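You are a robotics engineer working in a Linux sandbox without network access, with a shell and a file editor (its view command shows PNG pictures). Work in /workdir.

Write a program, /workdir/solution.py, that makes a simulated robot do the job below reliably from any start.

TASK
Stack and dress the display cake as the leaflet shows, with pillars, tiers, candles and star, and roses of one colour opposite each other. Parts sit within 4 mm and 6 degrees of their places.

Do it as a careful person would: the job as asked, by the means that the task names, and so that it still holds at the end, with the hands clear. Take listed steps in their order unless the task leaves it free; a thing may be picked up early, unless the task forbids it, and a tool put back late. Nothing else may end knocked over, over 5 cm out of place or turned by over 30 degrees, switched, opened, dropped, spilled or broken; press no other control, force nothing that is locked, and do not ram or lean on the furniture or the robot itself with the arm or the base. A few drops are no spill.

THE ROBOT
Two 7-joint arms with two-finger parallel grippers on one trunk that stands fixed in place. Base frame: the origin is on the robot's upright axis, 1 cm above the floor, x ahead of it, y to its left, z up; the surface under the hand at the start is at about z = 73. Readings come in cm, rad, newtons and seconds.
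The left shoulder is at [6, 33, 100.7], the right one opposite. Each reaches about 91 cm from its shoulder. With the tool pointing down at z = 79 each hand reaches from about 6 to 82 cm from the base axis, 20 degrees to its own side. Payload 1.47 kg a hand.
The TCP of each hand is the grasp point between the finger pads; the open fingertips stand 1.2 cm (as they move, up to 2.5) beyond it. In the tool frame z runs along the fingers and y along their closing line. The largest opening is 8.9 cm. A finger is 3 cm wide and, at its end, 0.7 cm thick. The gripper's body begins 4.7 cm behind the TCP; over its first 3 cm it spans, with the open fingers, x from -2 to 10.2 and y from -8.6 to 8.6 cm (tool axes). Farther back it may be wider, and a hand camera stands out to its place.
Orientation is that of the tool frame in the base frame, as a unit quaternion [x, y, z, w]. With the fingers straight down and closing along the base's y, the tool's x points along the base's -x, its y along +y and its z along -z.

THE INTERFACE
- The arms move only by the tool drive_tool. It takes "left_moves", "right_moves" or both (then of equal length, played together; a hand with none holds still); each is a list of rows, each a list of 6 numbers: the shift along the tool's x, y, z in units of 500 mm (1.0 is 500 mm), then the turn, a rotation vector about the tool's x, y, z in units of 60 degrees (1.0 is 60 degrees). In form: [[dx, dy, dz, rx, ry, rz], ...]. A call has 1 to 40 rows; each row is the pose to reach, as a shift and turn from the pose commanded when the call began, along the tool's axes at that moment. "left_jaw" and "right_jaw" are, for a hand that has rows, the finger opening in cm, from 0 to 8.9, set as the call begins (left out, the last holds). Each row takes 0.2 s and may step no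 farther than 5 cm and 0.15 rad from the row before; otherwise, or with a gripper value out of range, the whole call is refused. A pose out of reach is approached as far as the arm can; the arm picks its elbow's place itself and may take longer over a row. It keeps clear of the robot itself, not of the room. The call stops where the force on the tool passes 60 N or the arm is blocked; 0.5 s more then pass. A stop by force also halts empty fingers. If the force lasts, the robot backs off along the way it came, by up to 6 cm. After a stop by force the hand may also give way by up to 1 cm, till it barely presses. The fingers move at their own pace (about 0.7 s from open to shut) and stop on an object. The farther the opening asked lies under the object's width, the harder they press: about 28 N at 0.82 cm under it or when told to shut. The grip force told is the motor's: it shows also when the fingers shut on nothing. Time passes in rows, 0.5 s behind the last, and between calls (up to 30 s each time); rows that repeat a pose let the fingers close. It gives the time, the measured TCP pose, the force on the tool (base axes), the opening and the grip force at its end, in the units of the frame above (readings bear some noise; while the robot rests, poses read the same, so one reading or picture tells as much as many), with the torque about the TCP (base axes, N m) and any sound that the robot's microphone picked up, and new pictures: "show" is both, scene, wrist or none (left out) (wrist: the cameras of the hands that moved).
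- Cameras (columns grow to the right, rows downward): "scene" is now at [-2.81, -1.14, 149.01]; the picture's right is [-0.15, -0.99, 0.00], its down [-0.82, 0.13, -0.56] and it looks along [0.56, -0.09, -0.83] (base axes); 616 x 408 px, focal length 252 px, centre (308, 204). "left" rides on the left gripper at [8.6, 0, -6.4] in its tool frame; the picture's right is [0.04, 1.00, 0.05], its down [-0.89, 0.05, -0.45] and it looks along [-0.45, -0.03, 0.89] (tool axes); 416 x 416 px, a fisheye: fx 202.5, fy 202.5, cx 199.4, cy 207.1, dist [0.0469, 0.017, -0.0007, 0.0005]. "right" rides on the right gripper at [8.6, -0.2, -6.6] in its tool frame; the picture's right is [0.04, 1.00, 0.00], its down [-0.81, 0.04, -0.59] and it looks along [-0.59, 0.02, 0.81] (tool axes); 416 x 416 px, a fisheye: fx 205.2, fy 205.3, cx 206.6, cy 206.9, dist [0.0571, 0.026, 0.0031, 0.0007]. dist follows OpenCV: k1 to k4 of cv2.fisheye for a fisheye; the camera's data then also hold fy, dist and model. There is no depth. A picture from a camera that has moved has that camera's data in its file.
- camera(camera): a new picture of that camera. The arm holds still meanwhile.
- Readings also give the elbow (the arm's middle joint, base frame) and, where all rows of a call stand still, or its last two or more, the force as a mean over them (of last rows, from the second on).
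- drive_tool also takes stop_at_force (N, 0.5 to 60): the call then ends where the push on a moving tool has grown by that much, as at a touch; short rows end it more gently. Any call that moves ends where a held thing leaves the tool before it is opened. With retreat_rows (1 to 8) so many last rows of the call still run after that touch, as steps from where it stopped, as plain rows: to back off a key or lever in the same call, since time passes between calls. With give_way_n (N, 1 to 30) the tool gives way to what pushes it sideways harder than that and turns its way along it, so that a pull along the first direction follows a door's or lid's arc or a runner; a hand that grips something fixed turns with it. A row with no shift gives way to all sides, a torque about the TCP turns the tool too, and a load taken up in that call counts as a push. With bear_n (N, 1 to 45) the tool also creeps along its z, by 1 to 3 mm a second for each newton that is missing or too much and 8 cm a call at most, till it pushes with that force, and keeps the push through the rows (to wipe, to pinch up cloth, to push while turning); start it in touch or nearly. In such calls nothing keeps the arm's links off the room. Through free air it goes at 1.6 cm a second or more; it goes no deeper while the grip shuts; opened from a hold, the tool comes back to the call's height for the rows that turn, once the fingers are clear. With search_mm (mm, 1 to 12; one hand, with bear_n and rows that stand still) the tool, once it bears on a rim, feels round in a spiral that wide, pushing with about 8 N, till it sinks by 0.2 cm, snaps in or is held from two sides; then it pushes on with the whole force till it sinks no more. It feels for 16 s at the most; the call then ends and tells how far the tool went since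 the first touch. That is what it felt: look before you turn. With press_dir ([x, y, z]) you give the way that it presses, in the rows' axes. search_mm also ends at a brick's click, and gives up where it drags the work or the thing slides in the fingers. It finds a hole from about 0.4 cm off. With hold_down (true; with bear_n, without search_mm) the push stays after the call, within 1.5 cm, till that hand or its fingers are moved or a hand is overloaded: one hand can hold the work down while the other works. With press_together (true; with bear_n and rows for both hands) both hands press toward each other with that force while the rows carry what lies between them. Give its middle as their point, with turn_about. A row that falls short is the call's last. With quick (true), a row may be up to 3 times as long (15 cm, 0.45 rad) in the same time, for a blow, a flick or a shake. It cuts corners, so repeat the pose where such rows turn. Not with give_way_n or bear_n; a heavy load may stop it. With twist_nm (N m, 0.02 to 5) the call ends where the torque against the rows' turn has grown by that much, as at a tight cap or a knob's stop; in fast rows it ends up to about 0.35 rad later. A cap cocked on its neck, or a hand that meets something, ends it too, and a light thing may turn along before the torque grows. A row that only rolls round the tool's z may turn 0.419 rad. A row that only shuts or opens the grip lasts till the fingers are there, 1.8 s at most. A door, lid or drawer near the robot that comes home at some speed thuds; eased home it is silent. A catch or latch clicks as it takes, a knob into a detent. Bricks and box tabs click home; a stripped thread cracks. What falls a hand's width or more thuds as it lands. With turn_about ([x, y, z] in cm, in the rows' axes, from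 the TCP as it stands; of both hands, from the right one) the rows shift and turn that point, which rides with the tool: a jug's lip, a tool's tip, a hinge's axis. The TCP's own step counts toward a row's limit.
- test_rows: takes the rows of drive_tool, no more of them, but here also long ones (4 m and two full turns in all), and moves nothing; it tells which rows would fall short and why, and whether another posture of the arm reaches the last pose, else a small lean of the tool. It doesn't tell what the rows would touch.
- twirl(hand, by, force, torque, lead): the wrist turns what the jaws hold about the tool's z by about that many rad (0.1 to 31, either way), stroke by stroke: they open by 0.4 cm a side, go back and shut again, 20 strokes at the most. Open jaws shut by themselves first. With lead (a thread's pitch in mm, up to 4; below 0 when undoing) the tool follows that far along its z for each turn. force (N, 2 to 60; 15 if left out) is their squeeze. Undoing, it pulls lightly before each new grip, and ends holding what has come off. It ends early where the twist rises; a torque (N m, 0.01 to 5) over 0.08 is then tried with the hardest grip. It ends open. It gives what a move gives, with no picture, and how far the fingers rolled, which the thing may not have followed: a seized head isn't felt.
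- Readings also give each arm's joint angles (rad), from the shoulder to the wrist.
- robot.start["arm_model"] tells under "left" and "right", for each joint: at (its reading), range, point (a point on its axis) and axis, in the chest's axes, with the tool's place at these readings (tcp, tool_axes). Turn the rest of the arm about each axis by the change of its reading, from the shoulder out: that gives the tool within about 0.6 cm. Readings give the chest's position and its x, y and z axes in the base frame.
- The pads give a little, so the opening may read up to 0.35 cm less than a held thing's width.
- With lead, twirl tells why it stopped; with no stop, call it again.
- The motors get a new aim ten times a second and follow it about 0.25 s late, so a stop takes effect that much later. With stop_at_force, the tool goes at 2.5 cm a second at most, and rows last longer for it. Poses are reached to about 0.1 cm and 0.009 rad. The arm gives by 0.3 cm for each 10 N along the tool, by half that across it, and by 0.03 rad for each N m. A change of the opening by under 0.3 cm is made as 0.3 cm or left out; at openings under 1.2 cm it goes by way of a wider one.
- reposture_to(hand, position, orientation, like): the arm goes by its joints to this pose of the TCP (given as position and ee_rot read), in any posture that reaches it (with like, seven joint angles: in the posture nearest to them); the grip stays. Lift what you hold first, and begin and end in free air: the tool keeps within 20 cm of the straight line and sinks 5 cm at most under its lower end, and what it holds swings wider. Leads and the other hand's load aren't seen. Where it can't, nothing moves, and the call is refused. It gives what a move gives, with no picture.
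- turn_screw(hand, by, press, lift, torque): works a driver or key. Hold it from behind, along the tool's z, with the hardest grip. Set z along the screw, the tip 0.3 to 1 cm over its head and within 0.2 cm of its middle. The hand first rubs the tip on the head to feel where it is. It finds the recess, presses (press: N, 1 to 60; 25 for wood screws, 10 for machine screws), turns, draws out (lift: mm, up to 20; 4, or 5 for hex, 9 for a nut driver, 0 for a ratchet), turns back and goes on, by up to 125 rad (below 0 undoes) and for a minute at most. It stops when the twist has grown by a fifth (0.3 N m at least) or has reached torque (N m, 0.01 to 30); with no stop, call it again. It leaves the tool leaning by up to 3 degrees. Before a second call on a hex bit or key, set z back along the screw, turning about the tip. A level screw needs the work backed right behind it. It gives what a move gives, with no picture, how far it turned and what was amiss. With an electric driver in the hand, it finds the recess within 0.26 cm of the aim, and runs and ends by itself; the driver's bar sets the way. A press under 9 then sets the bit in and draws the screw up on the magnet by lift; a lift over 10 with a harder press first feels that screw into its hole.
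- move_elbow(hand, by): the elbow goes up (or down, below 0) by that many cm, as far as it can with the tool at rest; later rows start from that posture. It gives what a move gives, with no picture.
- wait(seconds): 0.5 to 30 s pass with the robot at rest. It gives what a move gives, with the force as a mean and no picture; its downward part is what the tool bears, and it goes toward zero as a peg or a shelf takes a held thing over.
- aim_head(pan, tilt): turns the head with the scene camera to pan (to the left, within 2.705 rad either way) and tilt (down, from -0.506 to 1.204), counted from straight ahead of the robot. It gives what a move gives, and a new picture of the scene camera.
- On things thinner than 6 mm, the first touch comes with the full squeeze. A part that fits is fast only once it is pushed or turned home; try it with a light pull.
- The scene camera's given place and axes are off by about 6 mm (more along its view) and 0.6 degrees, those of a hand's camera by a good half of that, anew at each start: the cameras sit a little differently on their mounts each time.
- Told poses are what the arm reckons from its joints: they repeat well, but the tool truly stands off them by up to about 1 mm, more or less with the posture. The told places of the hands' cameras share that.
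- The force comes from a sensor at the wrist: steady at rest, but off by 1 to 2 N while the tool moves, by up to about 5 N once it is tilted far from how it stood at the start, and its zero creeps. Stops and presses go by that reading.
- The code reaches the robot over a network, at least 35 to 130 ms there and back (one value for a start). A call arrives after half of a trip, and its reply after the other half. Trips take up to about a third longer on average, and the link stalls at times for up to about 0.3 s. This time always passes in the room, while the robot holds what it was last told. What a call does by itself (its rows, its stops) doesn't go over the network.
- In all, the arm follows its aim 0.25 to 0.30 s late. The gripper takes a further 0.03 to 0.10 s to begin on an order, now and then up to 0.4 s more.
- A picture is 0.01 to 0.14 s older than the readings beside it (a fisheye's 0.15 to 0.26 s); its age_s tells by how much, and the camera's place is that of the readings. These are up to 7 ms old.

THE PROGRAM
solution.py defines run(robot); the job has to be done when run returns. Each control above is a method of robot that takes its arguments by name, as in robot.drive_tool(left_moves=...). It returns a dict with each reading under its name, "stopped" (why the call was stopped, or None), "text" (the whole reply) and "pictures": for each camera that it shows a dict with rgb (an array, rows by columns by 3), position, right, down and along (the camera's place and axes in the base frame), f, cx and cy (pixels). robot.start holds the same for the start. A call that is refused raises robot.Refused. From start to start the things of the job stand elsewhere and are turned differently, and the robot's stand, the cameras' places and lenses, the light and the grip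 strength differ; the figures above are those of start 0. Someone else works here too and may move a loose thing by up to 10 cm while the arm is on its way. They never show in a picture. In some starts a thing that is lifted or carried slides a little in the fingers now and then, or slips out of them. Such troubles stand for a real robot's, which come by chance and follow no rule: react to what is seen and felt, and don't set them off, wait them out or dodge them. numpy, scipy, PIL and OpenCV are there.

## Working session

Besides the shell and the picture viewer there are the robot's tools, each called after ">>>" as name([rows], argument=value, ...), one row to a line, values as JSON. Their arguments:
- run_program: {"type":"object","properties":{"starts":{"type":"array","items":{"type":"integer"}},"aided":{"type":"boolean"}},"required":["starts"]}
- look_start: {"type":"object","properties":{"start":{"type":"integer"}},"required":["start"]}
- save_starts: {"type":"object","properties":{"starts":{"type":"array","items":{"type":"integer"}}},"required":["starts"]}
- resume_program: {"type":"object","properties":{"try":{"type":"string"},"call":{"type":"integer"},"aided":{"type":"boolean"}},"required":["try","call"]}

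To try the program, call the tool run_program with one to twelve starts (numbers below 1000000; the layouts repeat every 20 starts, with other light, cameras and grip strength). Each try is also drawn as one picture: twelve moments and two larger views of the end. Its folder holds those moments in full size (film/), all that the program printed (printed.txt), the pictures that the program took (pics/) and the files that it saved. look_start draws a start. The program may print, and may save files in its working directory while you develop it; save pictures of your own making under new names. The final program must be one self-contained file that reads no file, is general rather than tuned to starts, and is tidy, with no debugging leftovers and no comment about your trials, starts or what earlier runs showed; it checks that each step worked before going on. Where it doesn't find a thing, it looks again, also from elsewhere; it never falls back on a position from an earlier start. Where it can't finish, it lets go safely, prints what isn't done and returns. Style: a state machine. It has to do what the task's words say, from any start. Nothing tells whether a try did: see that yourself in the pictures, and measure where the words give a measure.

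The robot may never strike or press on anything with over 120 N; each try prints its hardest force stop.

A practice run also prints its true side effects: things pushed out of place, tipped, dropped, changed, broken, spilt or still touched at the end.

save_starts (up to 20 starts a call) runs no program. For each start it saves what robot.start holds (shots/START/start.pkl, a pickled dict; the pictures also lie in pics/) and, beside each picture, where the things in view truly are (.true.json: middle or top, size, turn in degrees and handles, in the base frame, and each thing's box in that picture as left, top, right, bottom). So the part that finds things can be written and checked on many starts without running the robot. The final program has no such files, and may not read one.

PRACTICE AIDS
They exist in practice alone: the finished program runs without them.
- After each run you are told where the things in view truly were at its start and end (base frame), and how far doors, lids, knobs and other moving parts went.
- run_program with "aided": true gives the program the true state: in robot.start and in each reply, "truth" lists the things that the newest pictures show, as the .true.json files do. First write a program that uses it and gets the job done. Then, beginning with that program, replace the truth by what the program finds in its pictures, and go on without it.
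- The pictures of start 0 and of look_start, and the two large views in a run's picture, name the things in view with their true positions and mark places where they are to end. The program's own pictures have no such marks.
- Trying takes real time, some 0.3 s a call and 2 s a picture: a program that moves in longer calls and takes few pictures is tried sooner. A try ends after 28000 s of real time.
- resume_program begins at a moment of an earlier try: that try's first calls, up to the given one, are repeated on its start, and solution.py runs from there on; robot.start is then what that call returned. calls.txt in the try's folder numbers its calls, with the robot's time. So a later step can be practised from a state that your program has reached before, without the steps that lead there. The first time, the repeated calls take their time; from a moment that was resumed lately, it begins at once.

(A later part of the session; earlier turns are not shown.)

```bash
cd /workdir && cat src/30_scene.py
```

```text
# ------------------------------------------------------------------------------------- scene

TABLE_LEVEL = 73.5                          # roughly; it is measured
WORK_CENTRE, WORK_REACH = (55, -8), 52      # the part of the table that is searched
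CLUTTER = 10.0                              # how high the things on the table stand
PUSH = 10.0                                 # how far someone else may move a thing
SEEN = 0.4                                  # the share of its outline that tells a thing is there
SURE = 0.55                                 # the same, where nothing else speaks for it
GLIMPSED = 0.2                              # how clear a patch of paint must be in a single view
HOLDERS = {"pillar": "pillar holder", "candle": "candle holder", "star": "candle holder"}


def calibrate(cake, views):
    """Set the hand cameras' mounts and colour gains from their views of the bottom tier's holes.

    Gives the pose of the tier's foot and the scale of the kit.
    """
    shape = cake.shape
    views = [view for view in views if Outline(shape, cake.pose, view, []).on_hole.sum() > shape.on_hole.sum() / 2]
    foot = scan(shape, shift(*grid(span(1.5, 0.5), span(1.5, 0.5), span(1.5, 0.5))) @ cake.pose, views, [], 0.5)
    foot = hole_turn(shape, fit(shape, foot, views, [], np.array([1, 1, 1, 0, 0, 0])), views, [])
    deck = foot @ shift(z=shape.deck)
    cameras = list({view.camera.name: view.camera for view in views}.values())
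    seen = []
    for view in views:
        where = scan(shape, shift(*grid(span(0.8, 0.2), span(0.8, 0.2))) @ foot, [view], [], 0.2)
        where = fit(shape, where, [view], [], np.array([0.5, 0.5, 0.5, 0.01, 0.01, 0.03]), deck)
        for outline in outlines(shape, where, [view], []):
            outline.match(where, 1.5)
            outline.trust *= outline.on_hole
            seen.append(outline)

    def errors(trial):
        turning, growth, own = trial[0], trial[1], trial[2:].reshape(len(cameras), 9)
        sized = turn("z", turning) @ np.diag([1 + growth] * 3 + [1]) @ shift(z=-shape.deck)
        result = [own[:, :3].ravel() / 0.4, own[:, 3:6].ravel() / 0.01]
        for camera, values in zip(cameras, own):
            camera.mount = twist(values[:6])
            place = shift(*values[6:]) @ deck @ sized
            result += [outline.misfit(place) for outline in seen if outline.view.camera is camera]
        return np.concatenate(result)

    best = least_squares(errors, np.zeros(2 + 9 * len(cameras)), method="lm")
    if best.cost > 0.15 * sum(outline.trust.sum() for outline in seen):
        raise Trouble("the views of the bottom tier do not agree")
    scale = shape.scale * (1 + best.x[1])
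    deck = shift(*best.x[2:].reshape(-1, 9)[:, 6:].mean(0)) @ deck @ turn("z", best.x[0])
    return deck @ shift(z=-KINDS[shape.name].deck * scale), scale


def balance(cake, views):
    """Take out each camera's colour cast, by the icing on the bottom tier."""
    spots = apply(cake.pose, np.vstack([ring(radius * cake.shape.scale, 24, cake.shape.deck) for radius in (2, 5.5)]))
    for camera in {view.camera.name: view.camera for view in views}.values():
        camera.gains = np.ones(3)
        colours = np.vstack([view.sample(view.project(spots)[None])[0][view.shows(view.project(spots))]
                             for view in views if view.camera is camera])
        if len(colours) > 20:
            unclipped = colours[colours.max(1) <= max(0.9, np.percentile(colours.max(1), 15))]
            gains = np.array(ICING) / np.median(unit(unclipped), 0)
            camera.gains = gains / gains.mean()


def find_cake(views):
    """The bottom tier, roughly, from afar."""
    offsets, options = shift(*grid(span(3, 0.6), span(1.8, 0.6), span(1.8, 0.6))), []
    nominal = Shape("bottom tier", 1.0)
    spots, _ = blobs("cream", nominal.girth, TABLE_LEVEL + nominal.deck, views, WORK_CENTRE, WORK_REACH)
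    for x, y, _ in spots[:4]:
        balance(Thing(nominal, shift(x, y, TABLE_LEVEL)), views)
        for scale in 1 + span(0.08, 0.04):
            shape = Shape(nominal.name, scale)
            where = scan(shape, offsets @ shift(x, y, TABLE_LEVEL), views, [], 0.5)
            where = fit(shape, where, views, [], np.array([1, 1, 0.7, 0, 0, 0]))
            options.append((agreement(shape, where[None], views, [], 0.5)[0], Thing(shape, where)))
    return best_of(options, 0.35, "the bottom tier")


def find_leaflet(poses, views, cake, slack):
    """The leaflet, of whatever width, near one of the poses."""
    options = []
    for width in np.arange(37, 49, 2.5 * slack):
        card = Leaflet(width)
        where = fit(card, scan(card, poses, views, [cake], slack), views, [cake], np.array([1, 1, 0.3, 0, 0.01, 0.05]))
        options.append((agreement(card, where[None], views, [cake], slack / 2)[0], Thing(card, where)))
    return best_of(options, 0.35, "the leaflet")


def read_leaflet(leaflet, views, blockers):
    """The roses that the plan has left and right, in line with the star, and the other ones."""
    spots, hues = apply(leaflet.pose, leaflet.shape.roses), [[], []]
    for view in views:
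        pixels = view.project(spots)
        seen = view.shows(pixels) & (unit(view.eye - spots) @ leaflet.pose[:3, :3] @ leaflet.shape.front > 0.3)
        for blocker in blockers:
            seen &= ~blocker.hides(spots.reshape(-1, 3), view.eye).reshape(seen.shape)
        redness = np.log(view.sample(pixels) + 0.02) @ (1, -2, 1)
        for i in range(4):
            hues[i % 2].extend(redness[i, seen[i]])
    difference = np.median(hues[0]) - np.median(hues[1]) if all(hues) else 0
    if abs(difference) < 0.15:
        raise Trouble("the leaflet's plan cannot be read")
    return ROSES if difference > 0 else ROSES[::-1]


def find_wall(views, level):
    """A frame on the table's right edge, where the wall begins; its y points into the room."""
    y, angle = grid(np.arange(-70, -42, 0.4), span(15, 1))
    frames = shift(WORK_CENTRE[0], y, level) @ turn("z", angle)
    line, score = span(24, 1)[:, None] * (1, 0, 0), 0.0
    for view in views:
        table, wall = (view.project(apply(frames, line + (0, aside, 0))) for aside in (1.5, -3))
        rise = np.log((view.sample(wall)[..., 2] + 0.04) / (view.sample(table)[..., 2] + 0.04))
        score += (rise.clip(-0.8, 0.8) * view.shows(table) * view.shows(wall)).mean(1)
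    return frames[np.argmax(score + 0.01 * y)]


def best_of(options, least, what):
    score, best = max(options, key=lambda option: option[0], default=(0, None))
    if score < least:
        raise Trouble(f"{what} is not to be seen")
    return best


class Scene:
    """What is known of the table: the kit's things, and the fixtures to keep clear of."""

    def __init__(self, shoulders):
        self.things, self.shapes = [], {}
        self.haunts = []                # where lost things may stand
        self.area = None                # an outline within which there is table for sure
        self.table = Thing(Solid((200, 200, 0, -100, 0)), shift(z=TABLE_LEVEL))
        self.cake = self.leaflet = self.wall = None
        self.known_to = -100.0          # left of this y the table may bear things that are not listed
        self.trunk = [Thing(Solid((0, 0, 9, 0, z - 6)), shift(x, y)) for x, y, z in shoulders]
        self.trunk.append(Thing(Solid((0, 0, 8, 0, 150)), shift(-8)))

    @property
    def level(self):
        return self.table.pose[2, 3]

    @property
    def fixtures(self):
        unknown = Thing(Solid((200, 100, 0, -100, CLUTTER)), shift(y=self.known_to + 100), self.table)
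        result = [*self.trunk, *self.haunts, self.table, unknown]
        if self.leaflet:
            rear, = apply(inv(self.wall) @ self.leaflet.pose, self.leaflet.shape.extent[None] * (1, 0.5, 0))
            result += [self.leaflet, Thing(Solid((200, 50, 0, 0, 300)), self.wall @ shift(y=-50, z=-100)),
                       Thing(Solid((50, 200, 0, 0, 300)), self.wall @ shift(rear[0] + 50, z=-100))]
        return result

    def others(self, *left_out):
        return [thing for thing in self.things if thing not in left_out]

    def of_kind(self, name):
        return [thing for thing in self.things if thing.shape.name == name]

    def missing(self):
        return [name for name, kind in KINDS.items() if len(self.of_kind(name)) < kind.count]

    def outline_room(self, views):
        """Find the bottom tier, the leaflet and the wall from afar."""
        cake = find_cake(views)
        balance(cake, views)
        x, y, angle = grid(np.arange(10, 38), np.arange(-42, -5), span(18, 3))
        self.leaflet = find_leaflet(shift(*cake.pose[:3, 3]) @ shift(x, y, LEAFLET_FOOT) @ turn("z", angle),
                                    views, cake, 0.7)
        self.cake, self.things, self.table.local = cake, [cake], shift(z=cake.pose[2, 3])
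        self.wall = find_wall(views, self.level)

    def measure(self, views):
        """From close views of the bottom tier: the cameras, the kit's scale and the table's level."""
        balance(self.cake, views)
        for _ in range(2):
            where, scale = calibrate(self.cake, views)
            self.shapes = {name: Shape(name, scale) for name in KINDS}
            self.cake.shape, self.cake.local, self.table.local = self.shapes["bottom tier"], where, shift(z=where[2, 3])
        if any(absent(self.cake, [view], []) for view in views if view.eye[2] > self.cake.middle[2]):
            raise Trouble("the bottom tier has been moved")
        x, y, angle = grid(span(3, 0.5), span(3, 0.5), span(3, 1.5))
        poses = shift(x, y, self.level + LEAFLET_FOOT - self.leaflet.pose[2, 3]) @ self.leaflet.pose @ turn("z", angle)
        self.leaflet = find_leaflet(poses, views, self.cake, 0.4)

    def vacant(self, points, room):
        """Which points have that much room from every known thing."""
        return np.min([thing.distance(points) for thing in self.things + [self.leaflet]], 0) > room

    def standing(self, shape, views):
        """Sightings (score, pose, carrier) of a shape that stands on the table."""
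        spots, _ = blobs(shape.paint, shape.girth, self.level + shape.body, views, WORK_CENTRE, WORK_REACH)
        for x, y, _ in spots[self.vacant(spots, 0.8 * shape.girth)][:6]:
            where = shift(x, y, self.level)
            if not shape.block.any():
                where, _ = located(shape, where, views, self.things, 0.4 * shape.girth)
            where, score = located(shape, turned_to_fit(shape, where, views, self.things), views, self.things, 0.5)
            yield score, where, None

    def slotted(self, shape, views):
        """Sightings of a shape that stands in a hole of its holder."""
        for holder in self.of_kind(HOLDERS[shape.name]):
            for centre, _ in holder.shape.holes:
                where = holder.pose @ shift(*centre) @ shift(z=-shape.peg)
                if self.vacant(Thing(shape, where).middle[None], 1.0)[0]:
                    where, score = located(shape, turned_to_fit(shape, where, views, self.things), views, self.things, 0)
                    yield score, where, holder

    def take_stock(self, names, views):
        """Add to the list whichever of these missing things the views show upright, on the table or in a holder."""
        for name in sorted(names, key=lambda name: -self.shapes[name].girth):
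            shape = self.shapes[name]
            sightings = list(self.slotted(shape, views) if name in HOLDERS else self.standing(shape, views))
            for score, where, carrier in sorted(sightings, key=lambda sighting: -sighting[0]):
                thing = Thing(shape, where)
                if score > SEEN and name in self.missing() and self.vacant(thing.middle[None], 0.5 * shape.girth)[0]:
                    thing.put(where, carrier)
                    self.things.append(thing)

    def close_list(self):
        """With all things found, the table between them is known to be free, and the wall to lie beyond them."""
        self.haunts = []
        room = min(apply(inv(self.wall), thing.middle[None])[0, 1] - thing.shape.girth for thing in self.things)
        self.wall = self.wall @ shift(y=min(room, 0))
        self.known_to = max(self.known_to, *(thing.middle[1] + thing.shape.girth + 2 for thing in self.things))
        if self.area is None:
            corners = [thing.pose[:2, 3] for thing in self.things + [self.leaflet]]
            self.area = cv2.convexHull(np.float32(corners))

    def free_spots(self):
        """Points on the table, well away from its edges; those with the most room first."""
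        x, y = grid(*(centre + span(WORK_REACH, 3) for centre in WORK_CENTRE))
        spots = np.array([(*spot, self.level) for spot in zip(x * 1.0, y * 1.0)
                          if cv2.pointPolygonTest(self.area, spot, True) > 2])
        standing = [thing for thing in self.things + self.fixtures if not thing.carrier and thing is not self.table]
        return spots[np.argsort(-np.min([thing.distance(spots + UP) for thing in standing], 0))]

    def glimpse(self, shape, view, near, reach):
        """The middle of a patch of the shape's paint on the table, apart from all known things; or None."""
        for thing in [thing for thing in self.things + [self.leaflet] if not thing.speed]:
            view.cover(apply(thing.pose, thing.shape.points))
        spots, scores = blobs(shape.paint, shape.girth, self.level + shape.girth, [view], near, reach)
        for spot in spots[scores > GLIMPSED][:1]:
            points = spot + shift(*grid(*[span(2 * shape.girth, 0.05)] * 2))[:, :3, 3]
            pixels = view.project(points)
            return np.average(points, 0, view.shows(pixels) * likeness(view.sample(pixels[None])[0], PAINTS[shape.paint]))
        return None

    def suspects(self, name, views, near):
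        """Points on the table, or on what stands on it, where a fallen part may be; the likeliest first."""
        shape, found = self.shapes[name], []
        floors = [(self.level, WORK_CENTRE, WORK_REACH)]
        floors += [(thing.pose[2, 3] + thing.shape.deck, thing.middle, thing.shape.radius + max(shape.girth, 1))
                   for thing in self.things if thing.shape.deck and max(thing.shape.girth, shape.girth) > 2]
        for level, centre, reach in floors:
            spots, scores = blobs(shape.paint, shape.girth, level + shape.girth, views, centre, reach)
            scores = scores / (25 + norm((spots - near)[:, :2], axis=1))
            found += [pair for pair, free in zip(zip(scores, spots), self.vacant(spots, 0.1)) if free]
        spots = []
        for _, spot in sorted(found, key=lambda pair: -pair[0]):
            if all(norm(spot - other) > shape.height / 3 for other in spots):
                spots.append(spot)
        return spots

    def pick_out(self, name, spot, views):
        """Add a part to the list if these close views show it near the spot, however it lies."""
        shape = self.shapes[name]
        spots, _ = blobs(shape.paint, shape.girth, spot[2], views, spot, 3)
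        for spot in spots[self.vacant(spots, 0.1)][:1]:
            where, score = tumbled(shape, spot, views, self.things)
            if lean(where) < 6:
                where, score = located(shape, turned_to_fit(shape, shift(*where[:3, 3]), views, self.things),
                                       views, self.things, 0.2)
            if score > SURE and self.vacant(Thing(shape, where).middle[None], 0.3 * shape.girth)[0]:
                flat = name == "star" and abs(where[2, 1]) > 0.7
                self.things.append(Thing(shape.by_its_points() if flat else shape, where))
                return True
        return False

    def beware(self, point, reach, top):
        """Keep clear of a place where something unlisted may be."""
        self.haunts.append(Thing(Solid((0, 0, reach, self.level, top)), shift(*point[:2])))

    def forget(self, thing):
        """Strike a thing and its riders off the list, but keep clear of where they may be."""
        for rider in [each for each in self.things if each.carrier is thing]:
            self.forget(rider)
        self.things.remove(thing)
        if not isinstance(thing.carrier, Arm):
            self.beware(thing.middle, thing.shape.radius + (PUSH if thing.carrier is None else 0), thing.top)
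        elif thing.shape.soft:
            top = max(each.top for each in self.things)
            self.beware(self.cake.middle, self.cake.shape.radius, top + thing.shape.height)

    def track(self, thing, views):
        """Bring a thing's pose up to date; false if the views do not show it where it was."""
        where, score = located(thing.shape, thing.pose, views, self.others(thing), 0.5)
        if score > SEEN:
            thing.put(where, thing.carrier)
        return score > SEEN

    def follow_cake(self, views):
        """Bring the cake's pose up to date, also if it has been pushed some way."""
        cake = self.cake
        if not self.track(cake, views):
            where = scan(cake.shape, shift(*grid(*[span(PUSH + 2, 0.6)] * 2)) @ cake.pose, views, [], 0.5)
            where, score = located(cake.shape, where, views, [], 0.6)
            if score < SEEN / 2:
                raise Trouble("the cake is not to be seen")
            cake.local = where
            cake.local = turned_to_fit(cake.shape, where, views, self.others(cake))
            self.track(cake, views)
```

```bash
cd /workdir && cat src/40_arm.py src/50_plan.py
```

```text
# -------------------------------------------------------------------------------------- arms

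ELBOW_FOLD = 2.95       # rad beyond which the arm comes too near itself


def fingertip(gap):
    """How far the fingertips stand beyond the TCP at this opening."""
    return np.interp(gap, (0, 1.5, 3, 5, 7, WIDE_OPEN), (2.5, 2.55, 2.5, 2.3, 1.9, 1.25))


def hand_balls(gap):
    """The gripper and its camera as balls (x, y, z, radius) in the tool frame."""
    tip, inner = fingertip(gap), gap / 2
    root = np.array([0, inner + 1.5, tip - 4.8, 1.6])
    knuckle = np.array([0, 3.8 + 0.38 * gap, -4.1 - 0.27 * gap, 1.4])
    finger = np.array([(x, inner + 0.35, tip - 0.35, 0.38) for x in (-1.15, -0.4, 0.4, 1.15)]
                      + [(x, inner + 0.68, tip - back, 0.72) for x in span(0.8, 0.8) for back in (1.5, 2.6, 3.7)]
                      + [root, (root + knuckle) / 2, knuckle])
    body = [(0, y, -7.3, 3.0) for y in span(2.9, 2.9)] + [(0, y, -11.5, 3.9) for y in (-2, 2)]
    body += [(0, 0, -16, 4.7), (0, 0, -20.5, 4.7), (9.2, 0, -8.3, 2.4), (6, 0, -10.7, 1.8), (-4.2, 0, -10.2, 2.7)]
    return np.vstack([finger, finger * (1, -1, 1, 1), body])


def hand_hulls(gap):
    """Convex sets of points (tool frame) that between them cover the gripper."""
    tip, inner = fingertip(gap), gap / 2
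    finger = [((-1.7, 1.7), (inner - 0.12, inner + 1.0), (tip - 1, tip + 0.2)),
              ((-1.7, 1.7), (inner - 0.12, inner + 1.7), (tip - 4.2, tip - 0.6)),
              ((-1.8, 1.8), (inner, inner + 3.0), (tip - 6.5, tip - 3.2)),
              ((-1.8, 1.8), (0.5 + 0.35 * gap, 5.4 + 0.35 * gap), (-8, tip - 5.9))]
    boxes = [np.stack(grid(*(np.linspace(*ends, 5) for ends in box)), 1)
             for box in finger + [((-2.6, 2.6), (-5.4, 5.4), (-8, -4.7))]]
    return boxes + [box * (1, -1, 1) for box in boxes[:-1]]


class Link:
    """The robot's controls, and its newest readings."""

    def __init__(self, robot):
        self.robot, self.reading = robot, dict(robot.start)

    def call(self, control, **arguments):
        try:
            reply = getattr(self.robot, control)(**arguments)
        except self.robot.Refused as refusal:
            raise NoWay(f"{control} was refused: {refusal}") from refusal
        self.reading.update(reply)
        return reply

    def look(self, camera):
        return View(self.call("camera", camera=camera.name)["pictures"][camera.name], camera)


class Arm:
    """One arm: its kinematics, its bulk, its moves and its camera."""

    def __init__(self, link, side):
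        self.link, self.side = link, side
        model = link.reading["arm_model"][side]
        chest = pose(link.reading["chest position"], np.transpose(link.reading["chest axes"]))
        self.rest, self.limits = np.array(model["at"]), np.transpose(model["range"])
        self.limits[1, 3] = min(self.limits[1, 3], ELBOW_FOLD)
        self.pivots = apply(chest, np.array(model["point"]))
        self.axes = unit(np.array(model["axis"]) @ chest[:3, :3].T)
        self.rest_tool = chest @ pose(model["tcp"], np.transpose(model["tool_axes"]))
        self.camera = Camera(side, np.eye(4), np.ones(3))
        self.load, self.commanded = None, self.pose
        self.way_out = None             # where to go back to, while the hand is down among things

    @property
    def pose(self):
        return pose(self.read("position"), Rotation.from_quat(self.read("ee_rot")).as_matrix())

    def read(self, name):
        return np.array(self.link.reading[f"{self.side}_{name}"], float)

    def forward(self, joints):
        """The tool's pose, and each joint's pivot and axis, for many postures."""
        frames, pivots, axes = shift(np.zeros(len(joints))), [], []
        for pivot, axis, angles in zip(self.pivots, self.axes, (joints - self.rest).T):
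            pivots.append(frames[:, :3, :3] @ pivot + frames[:, :3, 3])
            axes.append(frames[:, :3, :3] @ axis)
            frames[:, :3, :3] = frames[:, :3, :3] @ Rotation.from_rotvec(angles[:, None] * axis).as_matrix()
            frames[:, :3, 3] = pivots[-1] - frames[:, :3, :3] @ pivot
        return frames @ self.rest_tool, np.stack(pivots, 1), np.stack(axes, 1)

    def solve(self, targets):
        """Postures for many tool poses, and the strain of each (infinite if it is out of reach).

        The first joint is fixed so that the elbow stays up and, on the right, away from the wall.
        """
        x, y, _ = (targets[:, :3, 3] - 25 * targets[:, :3, 2] - self.pivots[0]).T
        bearing, sign = np.arctan2(y, x), np.sign(self.axes[0, 2])
        swing = bearing
        if self.side == "right":
            far = np.clip((np.hypot(x, y) - 45) / 15, 0, 1)
            swing = (1 - far) * (np.minimum(bearing, 0) - 0.25) + far * np.maximum(bearing, 0.1)
        yaw = np.arctan2(-targets[:, 0, 1] - targets[:, 1, 0], targets[:, 1, 1] - targets[:, 0, 0])
        joints = np.stack(np.broadcast_arrays(sign * swing, 0.2, sign * (bearing - swing), 1.8, 0, 1.0,
                                              sign * (bearing - yaw) + np.pi), 1)
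        for round_ in range(28):
            if round_ == 16:        # bend the wrist the other way rather than roll it over
                rolled = np.cos(joints[:, 4]) < -0.3
                joints[rolled, 4:] = joints[rolled, 4:] * (1, -1, 1) + (np.pi, 0, np.pi)
            tools, pivots, axes = self.forward(joints)
            slopes = np.concatenate([np.cross(axes, tools[:, None, :3, 3] - pivots), 30 * axes], 2)[:, 1:]
            error = np.hstack([(targets - tools)[:, :3, 3], 30 * rotation_vector(targets @ inv(tools))])
            step = (slopes @ np.linalg.solve(slopes.transpose(0, 2, 1) @ slopes + np.eye(6), error[..., None]))[..., 0]
            joints[:, 1:] += step * np.minimum(1, 0.3 / (np.abs(step).max(1, keepdims=True) + 1e-9))
        joints[:, 4:] = wrapped(joints[:, 4:], 2 * np.pi)
        slack = np.minimum(joints - self.limits[0], self.limits[1] - joints).min(1)
        length = norm(self.pivots[3] - self.pivots[1]) + norm(self.pivots[5] - self.pivots[3])
        spare = length - norm(pivots[:, 5] - pivots[:, 1], axis=1)
        strain = sum(3 * np.maximum(1 - share, 0) for share in (slack / 0.4, spare / 3, np.abs(joints[:, 5]) / 0.3))
        return joints, np.where((norm(error, axis=1) < 0.1) & (slack > 0.12) & (spare > 0.8), strain, np.inf)

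    def arm_balls(self, joints):
        """The links from the upper arm to the wrist as balls, for many postures."""
        _, pivots, axes = self.forward(joints)
        shoulder, upper, elbow, wrist, flange = (pivots[:, i] for i in (1, 2, 3, 5, 6))
        forearm = axes[:, 4] * np.sign((axes[:, 4] * (elbow - wrist)).sum(1, keepdims=True))
        behind = axes[:, 6] * (axes[:, 6] * (wrist - flange)).sum(1, keepdims=True)
        centres = [(shoulder + upper) / 2, upper, elbow - 5.5 * axes[:, 3], elbow + 3 * axes[:, 3], flange + behind,
                   wrist - 4 * axes[:, 5], wrist + 4 * axes[:, 5], *(wrist + way * forearm for way in (8, 16, 24))]
        return np.stack(centres, 1), np.full(len(centres), 5.3)

    def balls(self, joints, gap):
        """Centres and radii of the balls of arm, hand and load, for many postures."""
        hand = hand_balls(gap)
        if self.load:
            skin = self.load.shape.points[np.linspace(0, len(self.load.shape.points) - 1, 89).astype(int)]
            hand = np.vstack([hand, np.c_[apply(self.load.local, skin), np.full(len(skin), 0.2)]])
        centres, radii = self.arm_balls(joints)
        return np.hstack([centres, apply(self.forward(joints)[0], hand[:, :3])]), np.r_[radii, hand[:, 3]]

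    def distance(self, points):
        """How far the points lie outside the room that this arm needs as it stands."""
        centres, radii = self.balls(self.read("joint angles")[None], self.read("finger_gap"))
        gaps = [norm(points - centre, axis=-1) - radius for centre, radius in zip(centres[0], radii) if radius > 1.5]
        return np.min(gaps, 0) - 2.5

    def drive(self, rows, jaw=None, **options):
        """Play rows; gives why the call was stopped, or None."""
        if jaw is not None:
            options[f"{self.side}_jaw"] = float(np.clip(jaw, 0, WIDE_OPEN))
        return self.link.call("drive_tool", **{f"{self.side}_moves": rows.tolist()}, **options)["stopped"]

    def glide(self, target, speed=8.0, **options):
        """Go straight to a pose, at about so many cm a second; gives why it was stopped, or None."""
        change = inv(self.commanded) @ target
        way, turning = change[:3, 3], rotation_vector(change)
        count = int(np.clip(np.ceil(max(norm(way) / (0.2 * speed), norm(turning) / 0.1)), 1, 39))
        shares = np.minimum(np.arange(1, count + 2) / count, 1)
        return self.arrive(target, self.drive(shares[:, None] * np.r_[way / 50, turning / np.radians(60)], **options))

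    def arrive(self, target, stopped):
        """Keep track of the pose from which the next rows count."""
        self.commanded = self.pose if stopped or norm((target - self.pose)[:3, 3]) > 0.5 else target
        return stopped

    def pause(self, jaw=None):
        self.drive(np.zeros((2, 6)), jaw)

    def set_jaw(self, opening):
        """Move the fingers, and wait until they are there or press on something."""
        if abs(opening - self.read("finger_gap")) > 0.2:
            self.pause(opening)
        for _ in range(3):
            if abs(opening - self.read("finger_gap")) > 0.3 and not self.presses():
                self.pause()

    def back_out(self):
        if self.way_out is not None:
            target, self.way_out = self.way_out, None
            if self.glide(target, 2.5, stop_at_force=15):
                raise Trouble(f"the {self.side} hand was stopped on its way out")

    def hop(self, target, joints, splits=3):
        """Go to a near pose by the joints, in halves if the robot will not do it in one."""
        orientation = Rotation.from_matrix(target[:3, :3]).as_quat().tolist()
        try:
            reply = self.link.call("reposture_to", hand=self.side, position=target[:3, 3].tolist(),
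                                   orientation=orientation, like=joints.tolist())
        except NoWay:
            if not splits:
                raise
            halfway = (self.read("joint angles") + joints) / 2
            self.hop(self.forward(halfway[None])[0][0], halfway, splits - 1)
            self.hop(target, joints, splits - 1)
            return
        if self.arrive(target, reply["stopped"]):
            raise Trouble(f"the {self.side} arm was {reply['stopped']}")
        if np.abs(self.read("joint angles") - joints).max() > 0.5:
            raise Trouble(f"the {self.side} arm took another posture")

    def swing(self, target, joints):
        """Go to a pose by the joints, in hops so short that the robot keeps to the posture."""
        start = self.read("joint angles")
        strides = 0.18 if min(start[5], joints[5]) < 0.3 else np.array([0.8] * 6 + [3.2])
        postures = np.linspace(start, joints, 2 + int(np.abs((joints - start) / strides).max()))[1:]
        for stop, posture in zip([*self.forward(postures)[0][:-1], target], postures):
            self.hop(stop, posture)

    def tuck_in(self):
        """Turn the elbow to its usual place, with the hand staying where it is."""
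        joints = np.r_[self.solve(self.pose[None])[0][0, :6], self.read("joint angles")[6]]
        self.swing(self.forward(joints[None])[0][0], joints)

    def presses(self):
        return self.read("finger_force") > 1.2

    def take(self, shape):
        """Close the fingers on a part, no harder than need be. A bloom is narrower if it is taken askew."""
        for opening in shape.width - shape.squeeze - 0.4 * np.arange(3 if shape.wobble else 1):
            self.set_jaw(opening)
            if self.presses():
                break

    def holds(self, shape):
        widest = shape.height if shape.wobble else shape.width
        return self.presses() and 0.6 * shape.width < self.read("finger_gap") < widest + 0.45

    def slack_gap(self):
        """The opening that frees the load."""
        return max(self.load.shape.width, self.read("finger_gap")) + 1

    def cover(self, view):
        """Mark what this hand hides in a view."""
        for hull in hand_hulls(self.read("finger_gap")):
            view.cover(apply(self.pose, hull))
        return view

    def look(self):
        """A picture from the hand's camera, once the arm has come to rest."""
        self.pause()
        return self.cover(self.link.look(self.camera))


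# ---------------------------------------------------------------------------------- planning

STAND_OFF = 7.0     # how far behind a grip the hand looks at the part
UPRIGHT = 25        # degrees of lean beyond which a part counts as fallen
HOVER = 1.6         # how far over its seat a part's foot is aimed


def crowding(centres, radii, obstacles, margin=0.0):
    """For each set of balls a cost that grows as it nears the obstacles; infinite if it touches."""
    cost = np.zeros(len(centres))
    for obstacle in obstacles:
        free = ((obstacle.distance(centres) - 1.15 * radii - 0.05 - margin) / (0.6 + 0.7 * radii)).min(1)
        cost += np.where(free < 0, np.inf, 10 * np.maximum(1 - free, 0) ** 2)
    return cost


def opening_for(part, grip):
    """The opening that clears the part, also if it lies along the closing line or slips along."""
    askew = 2 * abs(grip[2, 1]) * part.shape.grip
    return min(max(part.shape.width + 1.6, askew + 1) + 3 * np.sqrt(part.speed), WIDE_OPEN)


def free_drop(shape, grip):
    """How far over its seat a part with a peg must be let go from this grip, lest the fingertips touch the cake."""
    tips = np.vstack([hand_balls(shape.width + 0.5)[:4] * (1, side, 1, 1) for side in (-1, 1)])
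    lowest = (apply(grip, tips[:, :3])[:, 2] - tips[:, 3]).min()
    return 0 if shape.soft else max(shape.peg + 0.15 - lowest, 0)


def grip_on(shape, pitch, offset, bite):
    """The tool's pose in the part's frame: tipped about the closing line, off the pads' middle by
    offset, and with the fingertips that far (bite) beyond the point that they take."""
    return shift(z=shape.grip) @ turn("y", -pitch) @ DOWNWARD @ shift(offset, 0, bite - fingertip(shape.width))


def grips_for(part):
    """Grips on a part as (cost, tool's pose in the part's frame), the best first."""
    shape, options = part.shape, []
    if lean(part.pose) > UPRIGHT:
        for pitch, offset, bite in itertools.product((-140, *span(120, 15)), span(1, 0.5), (1.5, 1.1, 0.8, 0.5, 0.3, 0.15)):
            if -45 <= lean(part.pose) - abs(pitch) <= 65:
                cost = abs(pitch) / 12 + 2 * (pitch < 0) + 4 * offset ** 2 + 2.5 / bite
                options.append((cost, grip_on(shape, pitch, offset, bite)))
    else:
        for pitch, offset, shallow in itertools.product(span(45, 15), span(0.7, 0.7), (0, 0.6)):
            sine, cosine = np.sin(np.radians(pitch)), np.cos(np.radians(pitch))
            bite = (shape.grip - shape.tips - shallow - 1.3 * abs(sine) + offset * sine) / cosine
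            if shape.name in ROSES:
                bite = max(bite, 0.8 - shallow / 2)
            if bite > 0.4:
                cost = abs(pitch) / 8 + (pitch / 20) ** 2 + 2 * (pitch < 0) + 4 * abs(offset) + 20 * shallow
                options.append((cost, grip_on(shape, pitch, offset, bite)))
    return sorted(options, key=lambda option: option[0])


class Planner:
    """Chooses hands, grips and ways that keep clear of everything in the scene."""

    def __init__(self, arms, scene):
        self.arms, self.scene = arms, scene
        self.shunned = []       # (arm, tool pose) of what has been tried in vain

    def other(self, arm):
        return next(each for each in self.arms if each is not arm)

    def obstacles(self, *left_out):
        return [thing for thing in self.scene.things + self.scene.fixtures if thing not in left_out]

    @staticmethod
    def hand_cost(tools, gap, obstacles):
        """The cost of each row of tool poses (rows, steps, 4, 4) for the hand alone."""
        balls = hand_balls(gap)
        centres = apply(tools, balls[:, :3]).reshape(len(tools), -1, 3)
        return crowding(centres, np.tile(balls[:, 3], tools.shape[1]), obstacles)

    @staticmethod
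    def arm_cost(arm, tools, cost, obstacles):
        """Adds to each row's finite cost what its worst pose costs the arm.

        Once the hand is loaded, it may fall short of the last pose, which is only the way back.
        """
        cost, open_rows = cost.copy(), np.isfinite(cost)
        if open_rows.any():
            joints, strain = arm.solve(tools[open_rows].reshape(-1, 4, 4))
            strain = strain.reshape(-1, tools.shape[1])
            strain[:, -1] = np.minimum(strain[:, -1], 20 if arm.load else np.inf)
            cost[open_rows] += (strain + crowding(*arm.arm_balls(joints), obstacles).reshape(strain.shape)).max(1)
        return cost

    def stance_costs(self, arms, tools, gap, lift, obstacles):
        """For each arm, the cost of working at each tool pose, with the ways up and back from it."""
        steps = np.stack([tools, shift(z=lift) @ tools, tools @ shift(z=-STAND_OFF),
                          tools @ shift(z=-1.5), tools @ shift(z=-4), shift(z=lift / 2) @ tools], 1)
        cost = np.where(tools[:, 2, 2] < 0.05, 0.5 * (1 + tools[:, 0, 0]), np.inf)
        open_rows = np.isfinite(cost)
        if open_rows.any():
            cost[open_rows] += self.hand_cost(steps[open_rows], gap, obstacles)
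        return [self.arm_cost(arm, steps[:, :3], cost + self.reluctance(arm, tools), obstacles) for arm in arms]

    def reluctance(self, arm, tools):
        """A cost for tool poses that are like ones tried in vain."""
        return sum(8.0 * (norm((tools - tool)[:, :3] * (1, 1, 1, 0.1), axis=(1, 2)) < 1.3)
                   for which, tool in self.shunned if which is arm)

    def hover_height(self, part, seat):
        """How far over its seat the part hangs free of its neighbours."""
        heights = part.shape.peg + HOVER + np.arange(8.0)
        skin = apply(shift(z=heights) @ seat.pose, part.shape.points[::7])
        free = np.min([thing.distance(skin).min(1) for thing in self.obstacles(part)], 0)
        return heights[np.argmax(free > 1.0)]

    def taking_costs(self, arms, part, grips):
        """For each arm, the cost of taking the part with each of some like grips."""
        opening = max((opening_for(part, grip) for grip in grips), default=0)
        return self.stance_costs(arms, part.pose @ grips, opening, part.shape.peg + 1.5, self.obstacles(part))

    def seating_costs(self, arms, part, seat, spins, grip):
        """For each arm, the cost of putting the part in from this grip, at each spin about the seat's axis."""
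        shape, drop = part.shape, free_drop(part.shape, grip)
        if drop > shape.peg - shape.entry:
            return np.full((len(arms), len(spins)), np.inf)
        return self.stance_costs(arms, seat.pose @ shift(z=drop + 0.3) @ spins @ grip, shape.width + 1,
                                 self.hover_height(part, seat), self.obstacles(part))

    def choose_grip(self, part, seat):
        """The best (cost, arm, tool's pose in the part's frame) to take the part, and to bring it to the seat if any."""
        shape, best = part.shape, (np.inf, None, None)
        spins, matching = turn("z", shape.spins), (shape.spins[:, None] - shape.spins) % (shape.period or 15) == 0
        for cost, grip in grips_for(part):
            if cost + 1 > best[0]:
                break
            level = np.abs((part.pose @ spins @ grip)[:, 2, 1]) < 0.2
            totals = self.taking_costs(self.arms, part, spins[level] @ grip)
            if not np.isfinite(totals).any():
                continue
            if seat:
                gives = self.seating_costs(self.arms, part, seat, spins, grip)
                totals = [take + np.where(matching, give, np.inf).min(1)[level] for take, give in zip(totals, gives)]
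            for arm, total in zip(self.arms, totals):
                total += cost + 0.03 * abs(part.middle[1] - arm.pivots[0, 1])
                if total.min() < best[0]:
                    best = (total.min(), arm, spins[level][total.argmin()] @ grip)
        return best

    def choose_pinch(self, rose):
        """The best (cost, arm, tool's pose in the rose's frame) to take its bloom anyhow, out of a tight place."""
        best, upright = (np.inf, None, None), inv(rose.pose) @ shift(*rose.middle - rose.shape.grip * UP)
        pitch, offset, bite, flip = grid(span(45, 15), span(1, 0.5), (0.8, 0.4), (0, 180))
        pinches = turn("z", flip) @ grip_on(rose.shape, pitch, offset, bite)
        for bearing in range(0, 180, 10):
            grips = upright @ turn("z", bearing) @ pinches
            for arm, total in zip(self.arms, self.taking_costs(self.arms, rose, grips)):
                total += 10 * np.abs(grips[:, 2, 1]) + 4 * offset ** 2 + 2.5 / bite
                if total.min() < best[0]:
                    best = (total.min(), arm, grips[total.argmin()])
        return best

    def choose_errand(self, seats, parts):
        """The (seat, part, arm, grip) to go on with. With no seat, the part has to be laid down anew first."""
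        def offers(seat, choice):
            return [(*self.choose_grip(part, seat), seat, part) for part in choice if not seat or seat.takes(part)]

        fallen = [part for part in parts if lean(part.pose) > UPRIGHT and any(seat.takes(part) for seat in seats)]
        pinches = ([(*self.choose_pinch(part), None, part)] for part in fallen if part.shape.name in ROSES)
        for options in itertools.chain((offers(seat, fallen) for seat in (*seats, None)),
                                       (offers(seat, parts) for seat in seats), pinches):
            cost, arm, grip, seat, part = min(options, key=lambda option: option[0], default=[np.inf] * 5)
            if np.isfinite(cost):
                return seat, part, arm, grip
        raise NoWay(f"no hand can bring the {seats[0].shape.name} to its seat")

    def choose_spin(self, arm, seat):
        """The turn about its seat's axis in which the held part is best put in; None if there is no room."""
        part = arm.load
        spins = turn("z", np.arange(0, 360, part.shape.period or 5))
        tools = seat.pose @ spins @ inv(part.local)
        cost, = self.seating_costs([arm], part, seat, spins, inv(part.local))
        cost += 0.4 * norm(rotation_vector(inv(arm.pose) @ tools), axis=1)
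        mouth = apply(seat.pose, (part.shape.peg + 0.3) * UP[None])
        cost += [2.0 * any(thing.hides(mouth, eye)[0] for thing in self.scene.others(part))
                 for eye, in apply(tools, HAND_EYE[None])]
        return spins[cost.argmin()] if np.isfinite(cost.min()) else None

    def choose_rest(self, arm):
        """The tool's pose that sets the held part down on a free spot of the table, as near as may be to how it rests."""
        part, obstacles = arm.load, self.obstacles(arm.load)
        spin, tilt = grid(np.arange(0, 360, 30), span(65, 5))
        tools = turn("z", spin) @ turn("y", tilt) @ DOWNWARD
        tools = inv(shift(*(tools @ part.local @ shift(z=part.shape.height / 2))[:, :3, 3].T)) @ tools
        balls = hand_balls(arm.slack_gap())
        part_low = apply(tools @ part.local, part.shape.points)[..., 2].min(1) - part.shape.profile[0, 1]
        hand_low = (apply(tools, balls[:, :3])[..., 2] - 1.3 * balls[:, 3]).min(1)
        tools = shift(z=0.1 - np.minimum(part_low, hand_low)) @ tools
        unrest = 0.5 * np.abs(lean(tools @ part.local) - part.shape.rest) + 6 * np.maximum(part_low - hand_low, 0)
        tools, unrest = (each[unrest < unrest.min() + 8] for each in (tools, unrest))
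        for spot in self.scene.free_spots()[:30]:
            cost, = self.stance_costs([arm], shift(*spot) @ tools, arm.slack_gap(), 2 * HOVER, obstacles)
            if np.isfinite(cost).any():
                return shift(*spot) @ tools[np.argmin(cost + unrest)]
        raise NoWay(f"no room to set the {part.shape.name} down")

    def choose_showing(self, arm):
        """A pose from which the other hand looks level at the held part, and poses that turn the part before it."""
        other, obstacles, side = self.other(arm), self.obstacles(arm.load), np.sign(arm.pivots[0, 1])
        x, y, z, bearing = grid((30, 37, 44), side * np.array([6, 13, 20]), (28, 35, 42), (45, 60, 75))
        spots = shift(x, y, self.scene.level + z) @ turn("z", side * bearing)
        watches = spots @ turn("y", 90) @ turn("z", 180) @ shift(-HAND_EYE[0] - 3, 0, -7)
        tools = spots[:, None] @ turn("z", np.arange(0, 360, 60)) @ DOWNWARD
        joints, cost = other.solve(watches)
        cost += crowding(*other.balls(joints, WIDE_OPEN), obstacles, 2.0)
        joints, strain = arm.solve(tools.reshape(-1, 4, 4))
        cost += np.minimum(strain + crowding(*arm.arm_balls(joints), obstacles), 20).reshape(len(spots), -1).mean(1)
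        best = np.argmin(cost)
        if cost[best] > 15:
            raise NoWay(f"no room to show the {arm.load.shape.name} to the other hand")
        return watches[best], tools[best, np.argsort(joints[:, 6].reshape(len(spots), -1)[best])]

    def viewpoints(self, arm, point, aims):
        """Tool poses, turned unlike each other, that have the point at these places in the tool frame."""
        ahead, aside, spin = grid((-15, 0, 15, 30, 45), span(22, 22), np.arange(0, 360, 30))
        turned = shift(*point) @ turn("x", aside) @ turn("y", -ahead) @ turn("z", spin) @ DOWNWARD
        chosen, novelty = [], np.full(len(turned), 3.0)
        for aim in aims:
            tools = turned @ inv(shift(*aim))
            joints, cost = arm.solve(tools)
            cost += crowding(*arm.balls(joints, WIDE_OPEN), self.obstacles() + [self.other(arm)], 1.5)
            cost += np.hypot(ahead, aside) / 20 + 0.5 * tools[:, 0, 0] - 5 * novelty
            pick = np.argmin(cost)
            if np.isfinite(cost[pick]):
                chosen.append((joints[pick, 6], tools[pick]))
                novelty = np.minimum(novelty, norm(turned - turned[pick], axis=1) @ (1, 0, 1.5, 0))
        return [tool for _, tool in sorted(chosen, key=lambda choice: choice[0])]

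    def route(self, arm, goal):
        """Poses and postures that lead to the goal over what stands between, no higher than need be."""
        def climb(end, height, pull):
            """Stops on the way from an end up to that height, drawn in toward the shoulder by a share (pull)."""
            rise = max(height - end[2, 3], 0)
            upward = [shift(z=min(rise, 7) if pull else rise) @ end] if rise > 1 else []
            return upward + [shift(*(pull * (arm.pivots[0] - end[:3, 3])[:2]), rise) @ end] * bool(pull)

        obstacles = self.obstacles(arm.load) + [self.other(arm)]
        here, gap, best = arm.pose, arm.read("finger_gap"), (np.inf, None)
        for over, pull in itertools.product(np.arange(0, 44, 4), (0, 0.12, 0.25)):
            height, detour = min(here[2, 3], goal[2, 3]) + over, 0.2 * over + 15 * pull
            if detour > best[0]:
                continue
            stops = np.array(climb(here, height, pull) + climb(goal, height, pull)[::-1] + [goal])
            joints, strain = arm.solve(stops)
            stops, joints = (each[np.r_[np.isfinite(strain[:-1]), True]] for each in (stops, joints))
            postures = np.vstack([arm.read("joint angles"), joints])
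            path = np.vstack([np.linspace(a, b, 3 + int(np.abs((b - a) * (30, 30, 30, 30, 20, 20, 8)).max()))
                              for a, b in zip(postures, postures[1:])])
            centres, radii = arm.balls(path, gap)
            free = np.array([(obstacle.distance(centres) - radii).min(1) for obstacle in obstacles])
            wanted = np.minimum(np.minimum(free[:, 0], free[:, -1]), 2.5) - 0.1
            short = np.maximum(wanted - free.min(1), 0)
            if (short <= np.maximum(0.5 * wanted, 0.1)).all() and detour + 5 * short.sum() < best[0]:
                best = (detour + 5 * short.sum(), list(zip(stops, joints)))
        if best[1] is None:
            raise NoWay(f"no clear way for the {arm.side} hand")
        return best[1]

    def travel(self, arm, goal):
        try:
            for stop, joints in self.route(arm, goal) if norm(goal - arm.commanded) > 0.01 else []:
                arm.swing(stop, joints)
        except NoWay:
            self.shunned.append((arm, goal))
            raise

    def park(self, arm, *ways):
        """Take the hand to its own side, from where its camera overlooks the table.

        It goes high up if the other arm is near that place, or is bound for a point that is.
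        """
        x, y, z = arm.pivots[0]
        goal = shift(x + 24, y + 3, z + 7) @ turn("z", -30 * np.sign(y)) @ DOWNWARD
        room = self.other(arm).distance(apply(goal, hand_balls(WIDE_OPEN)[:, :3])).min()
        if room < 9 or any(norm(point[:2] - goal[:2, 3]) < 24 for point in ways):
            goal = shift(z=28) @ goal
        self.travel(arm, goal)
```

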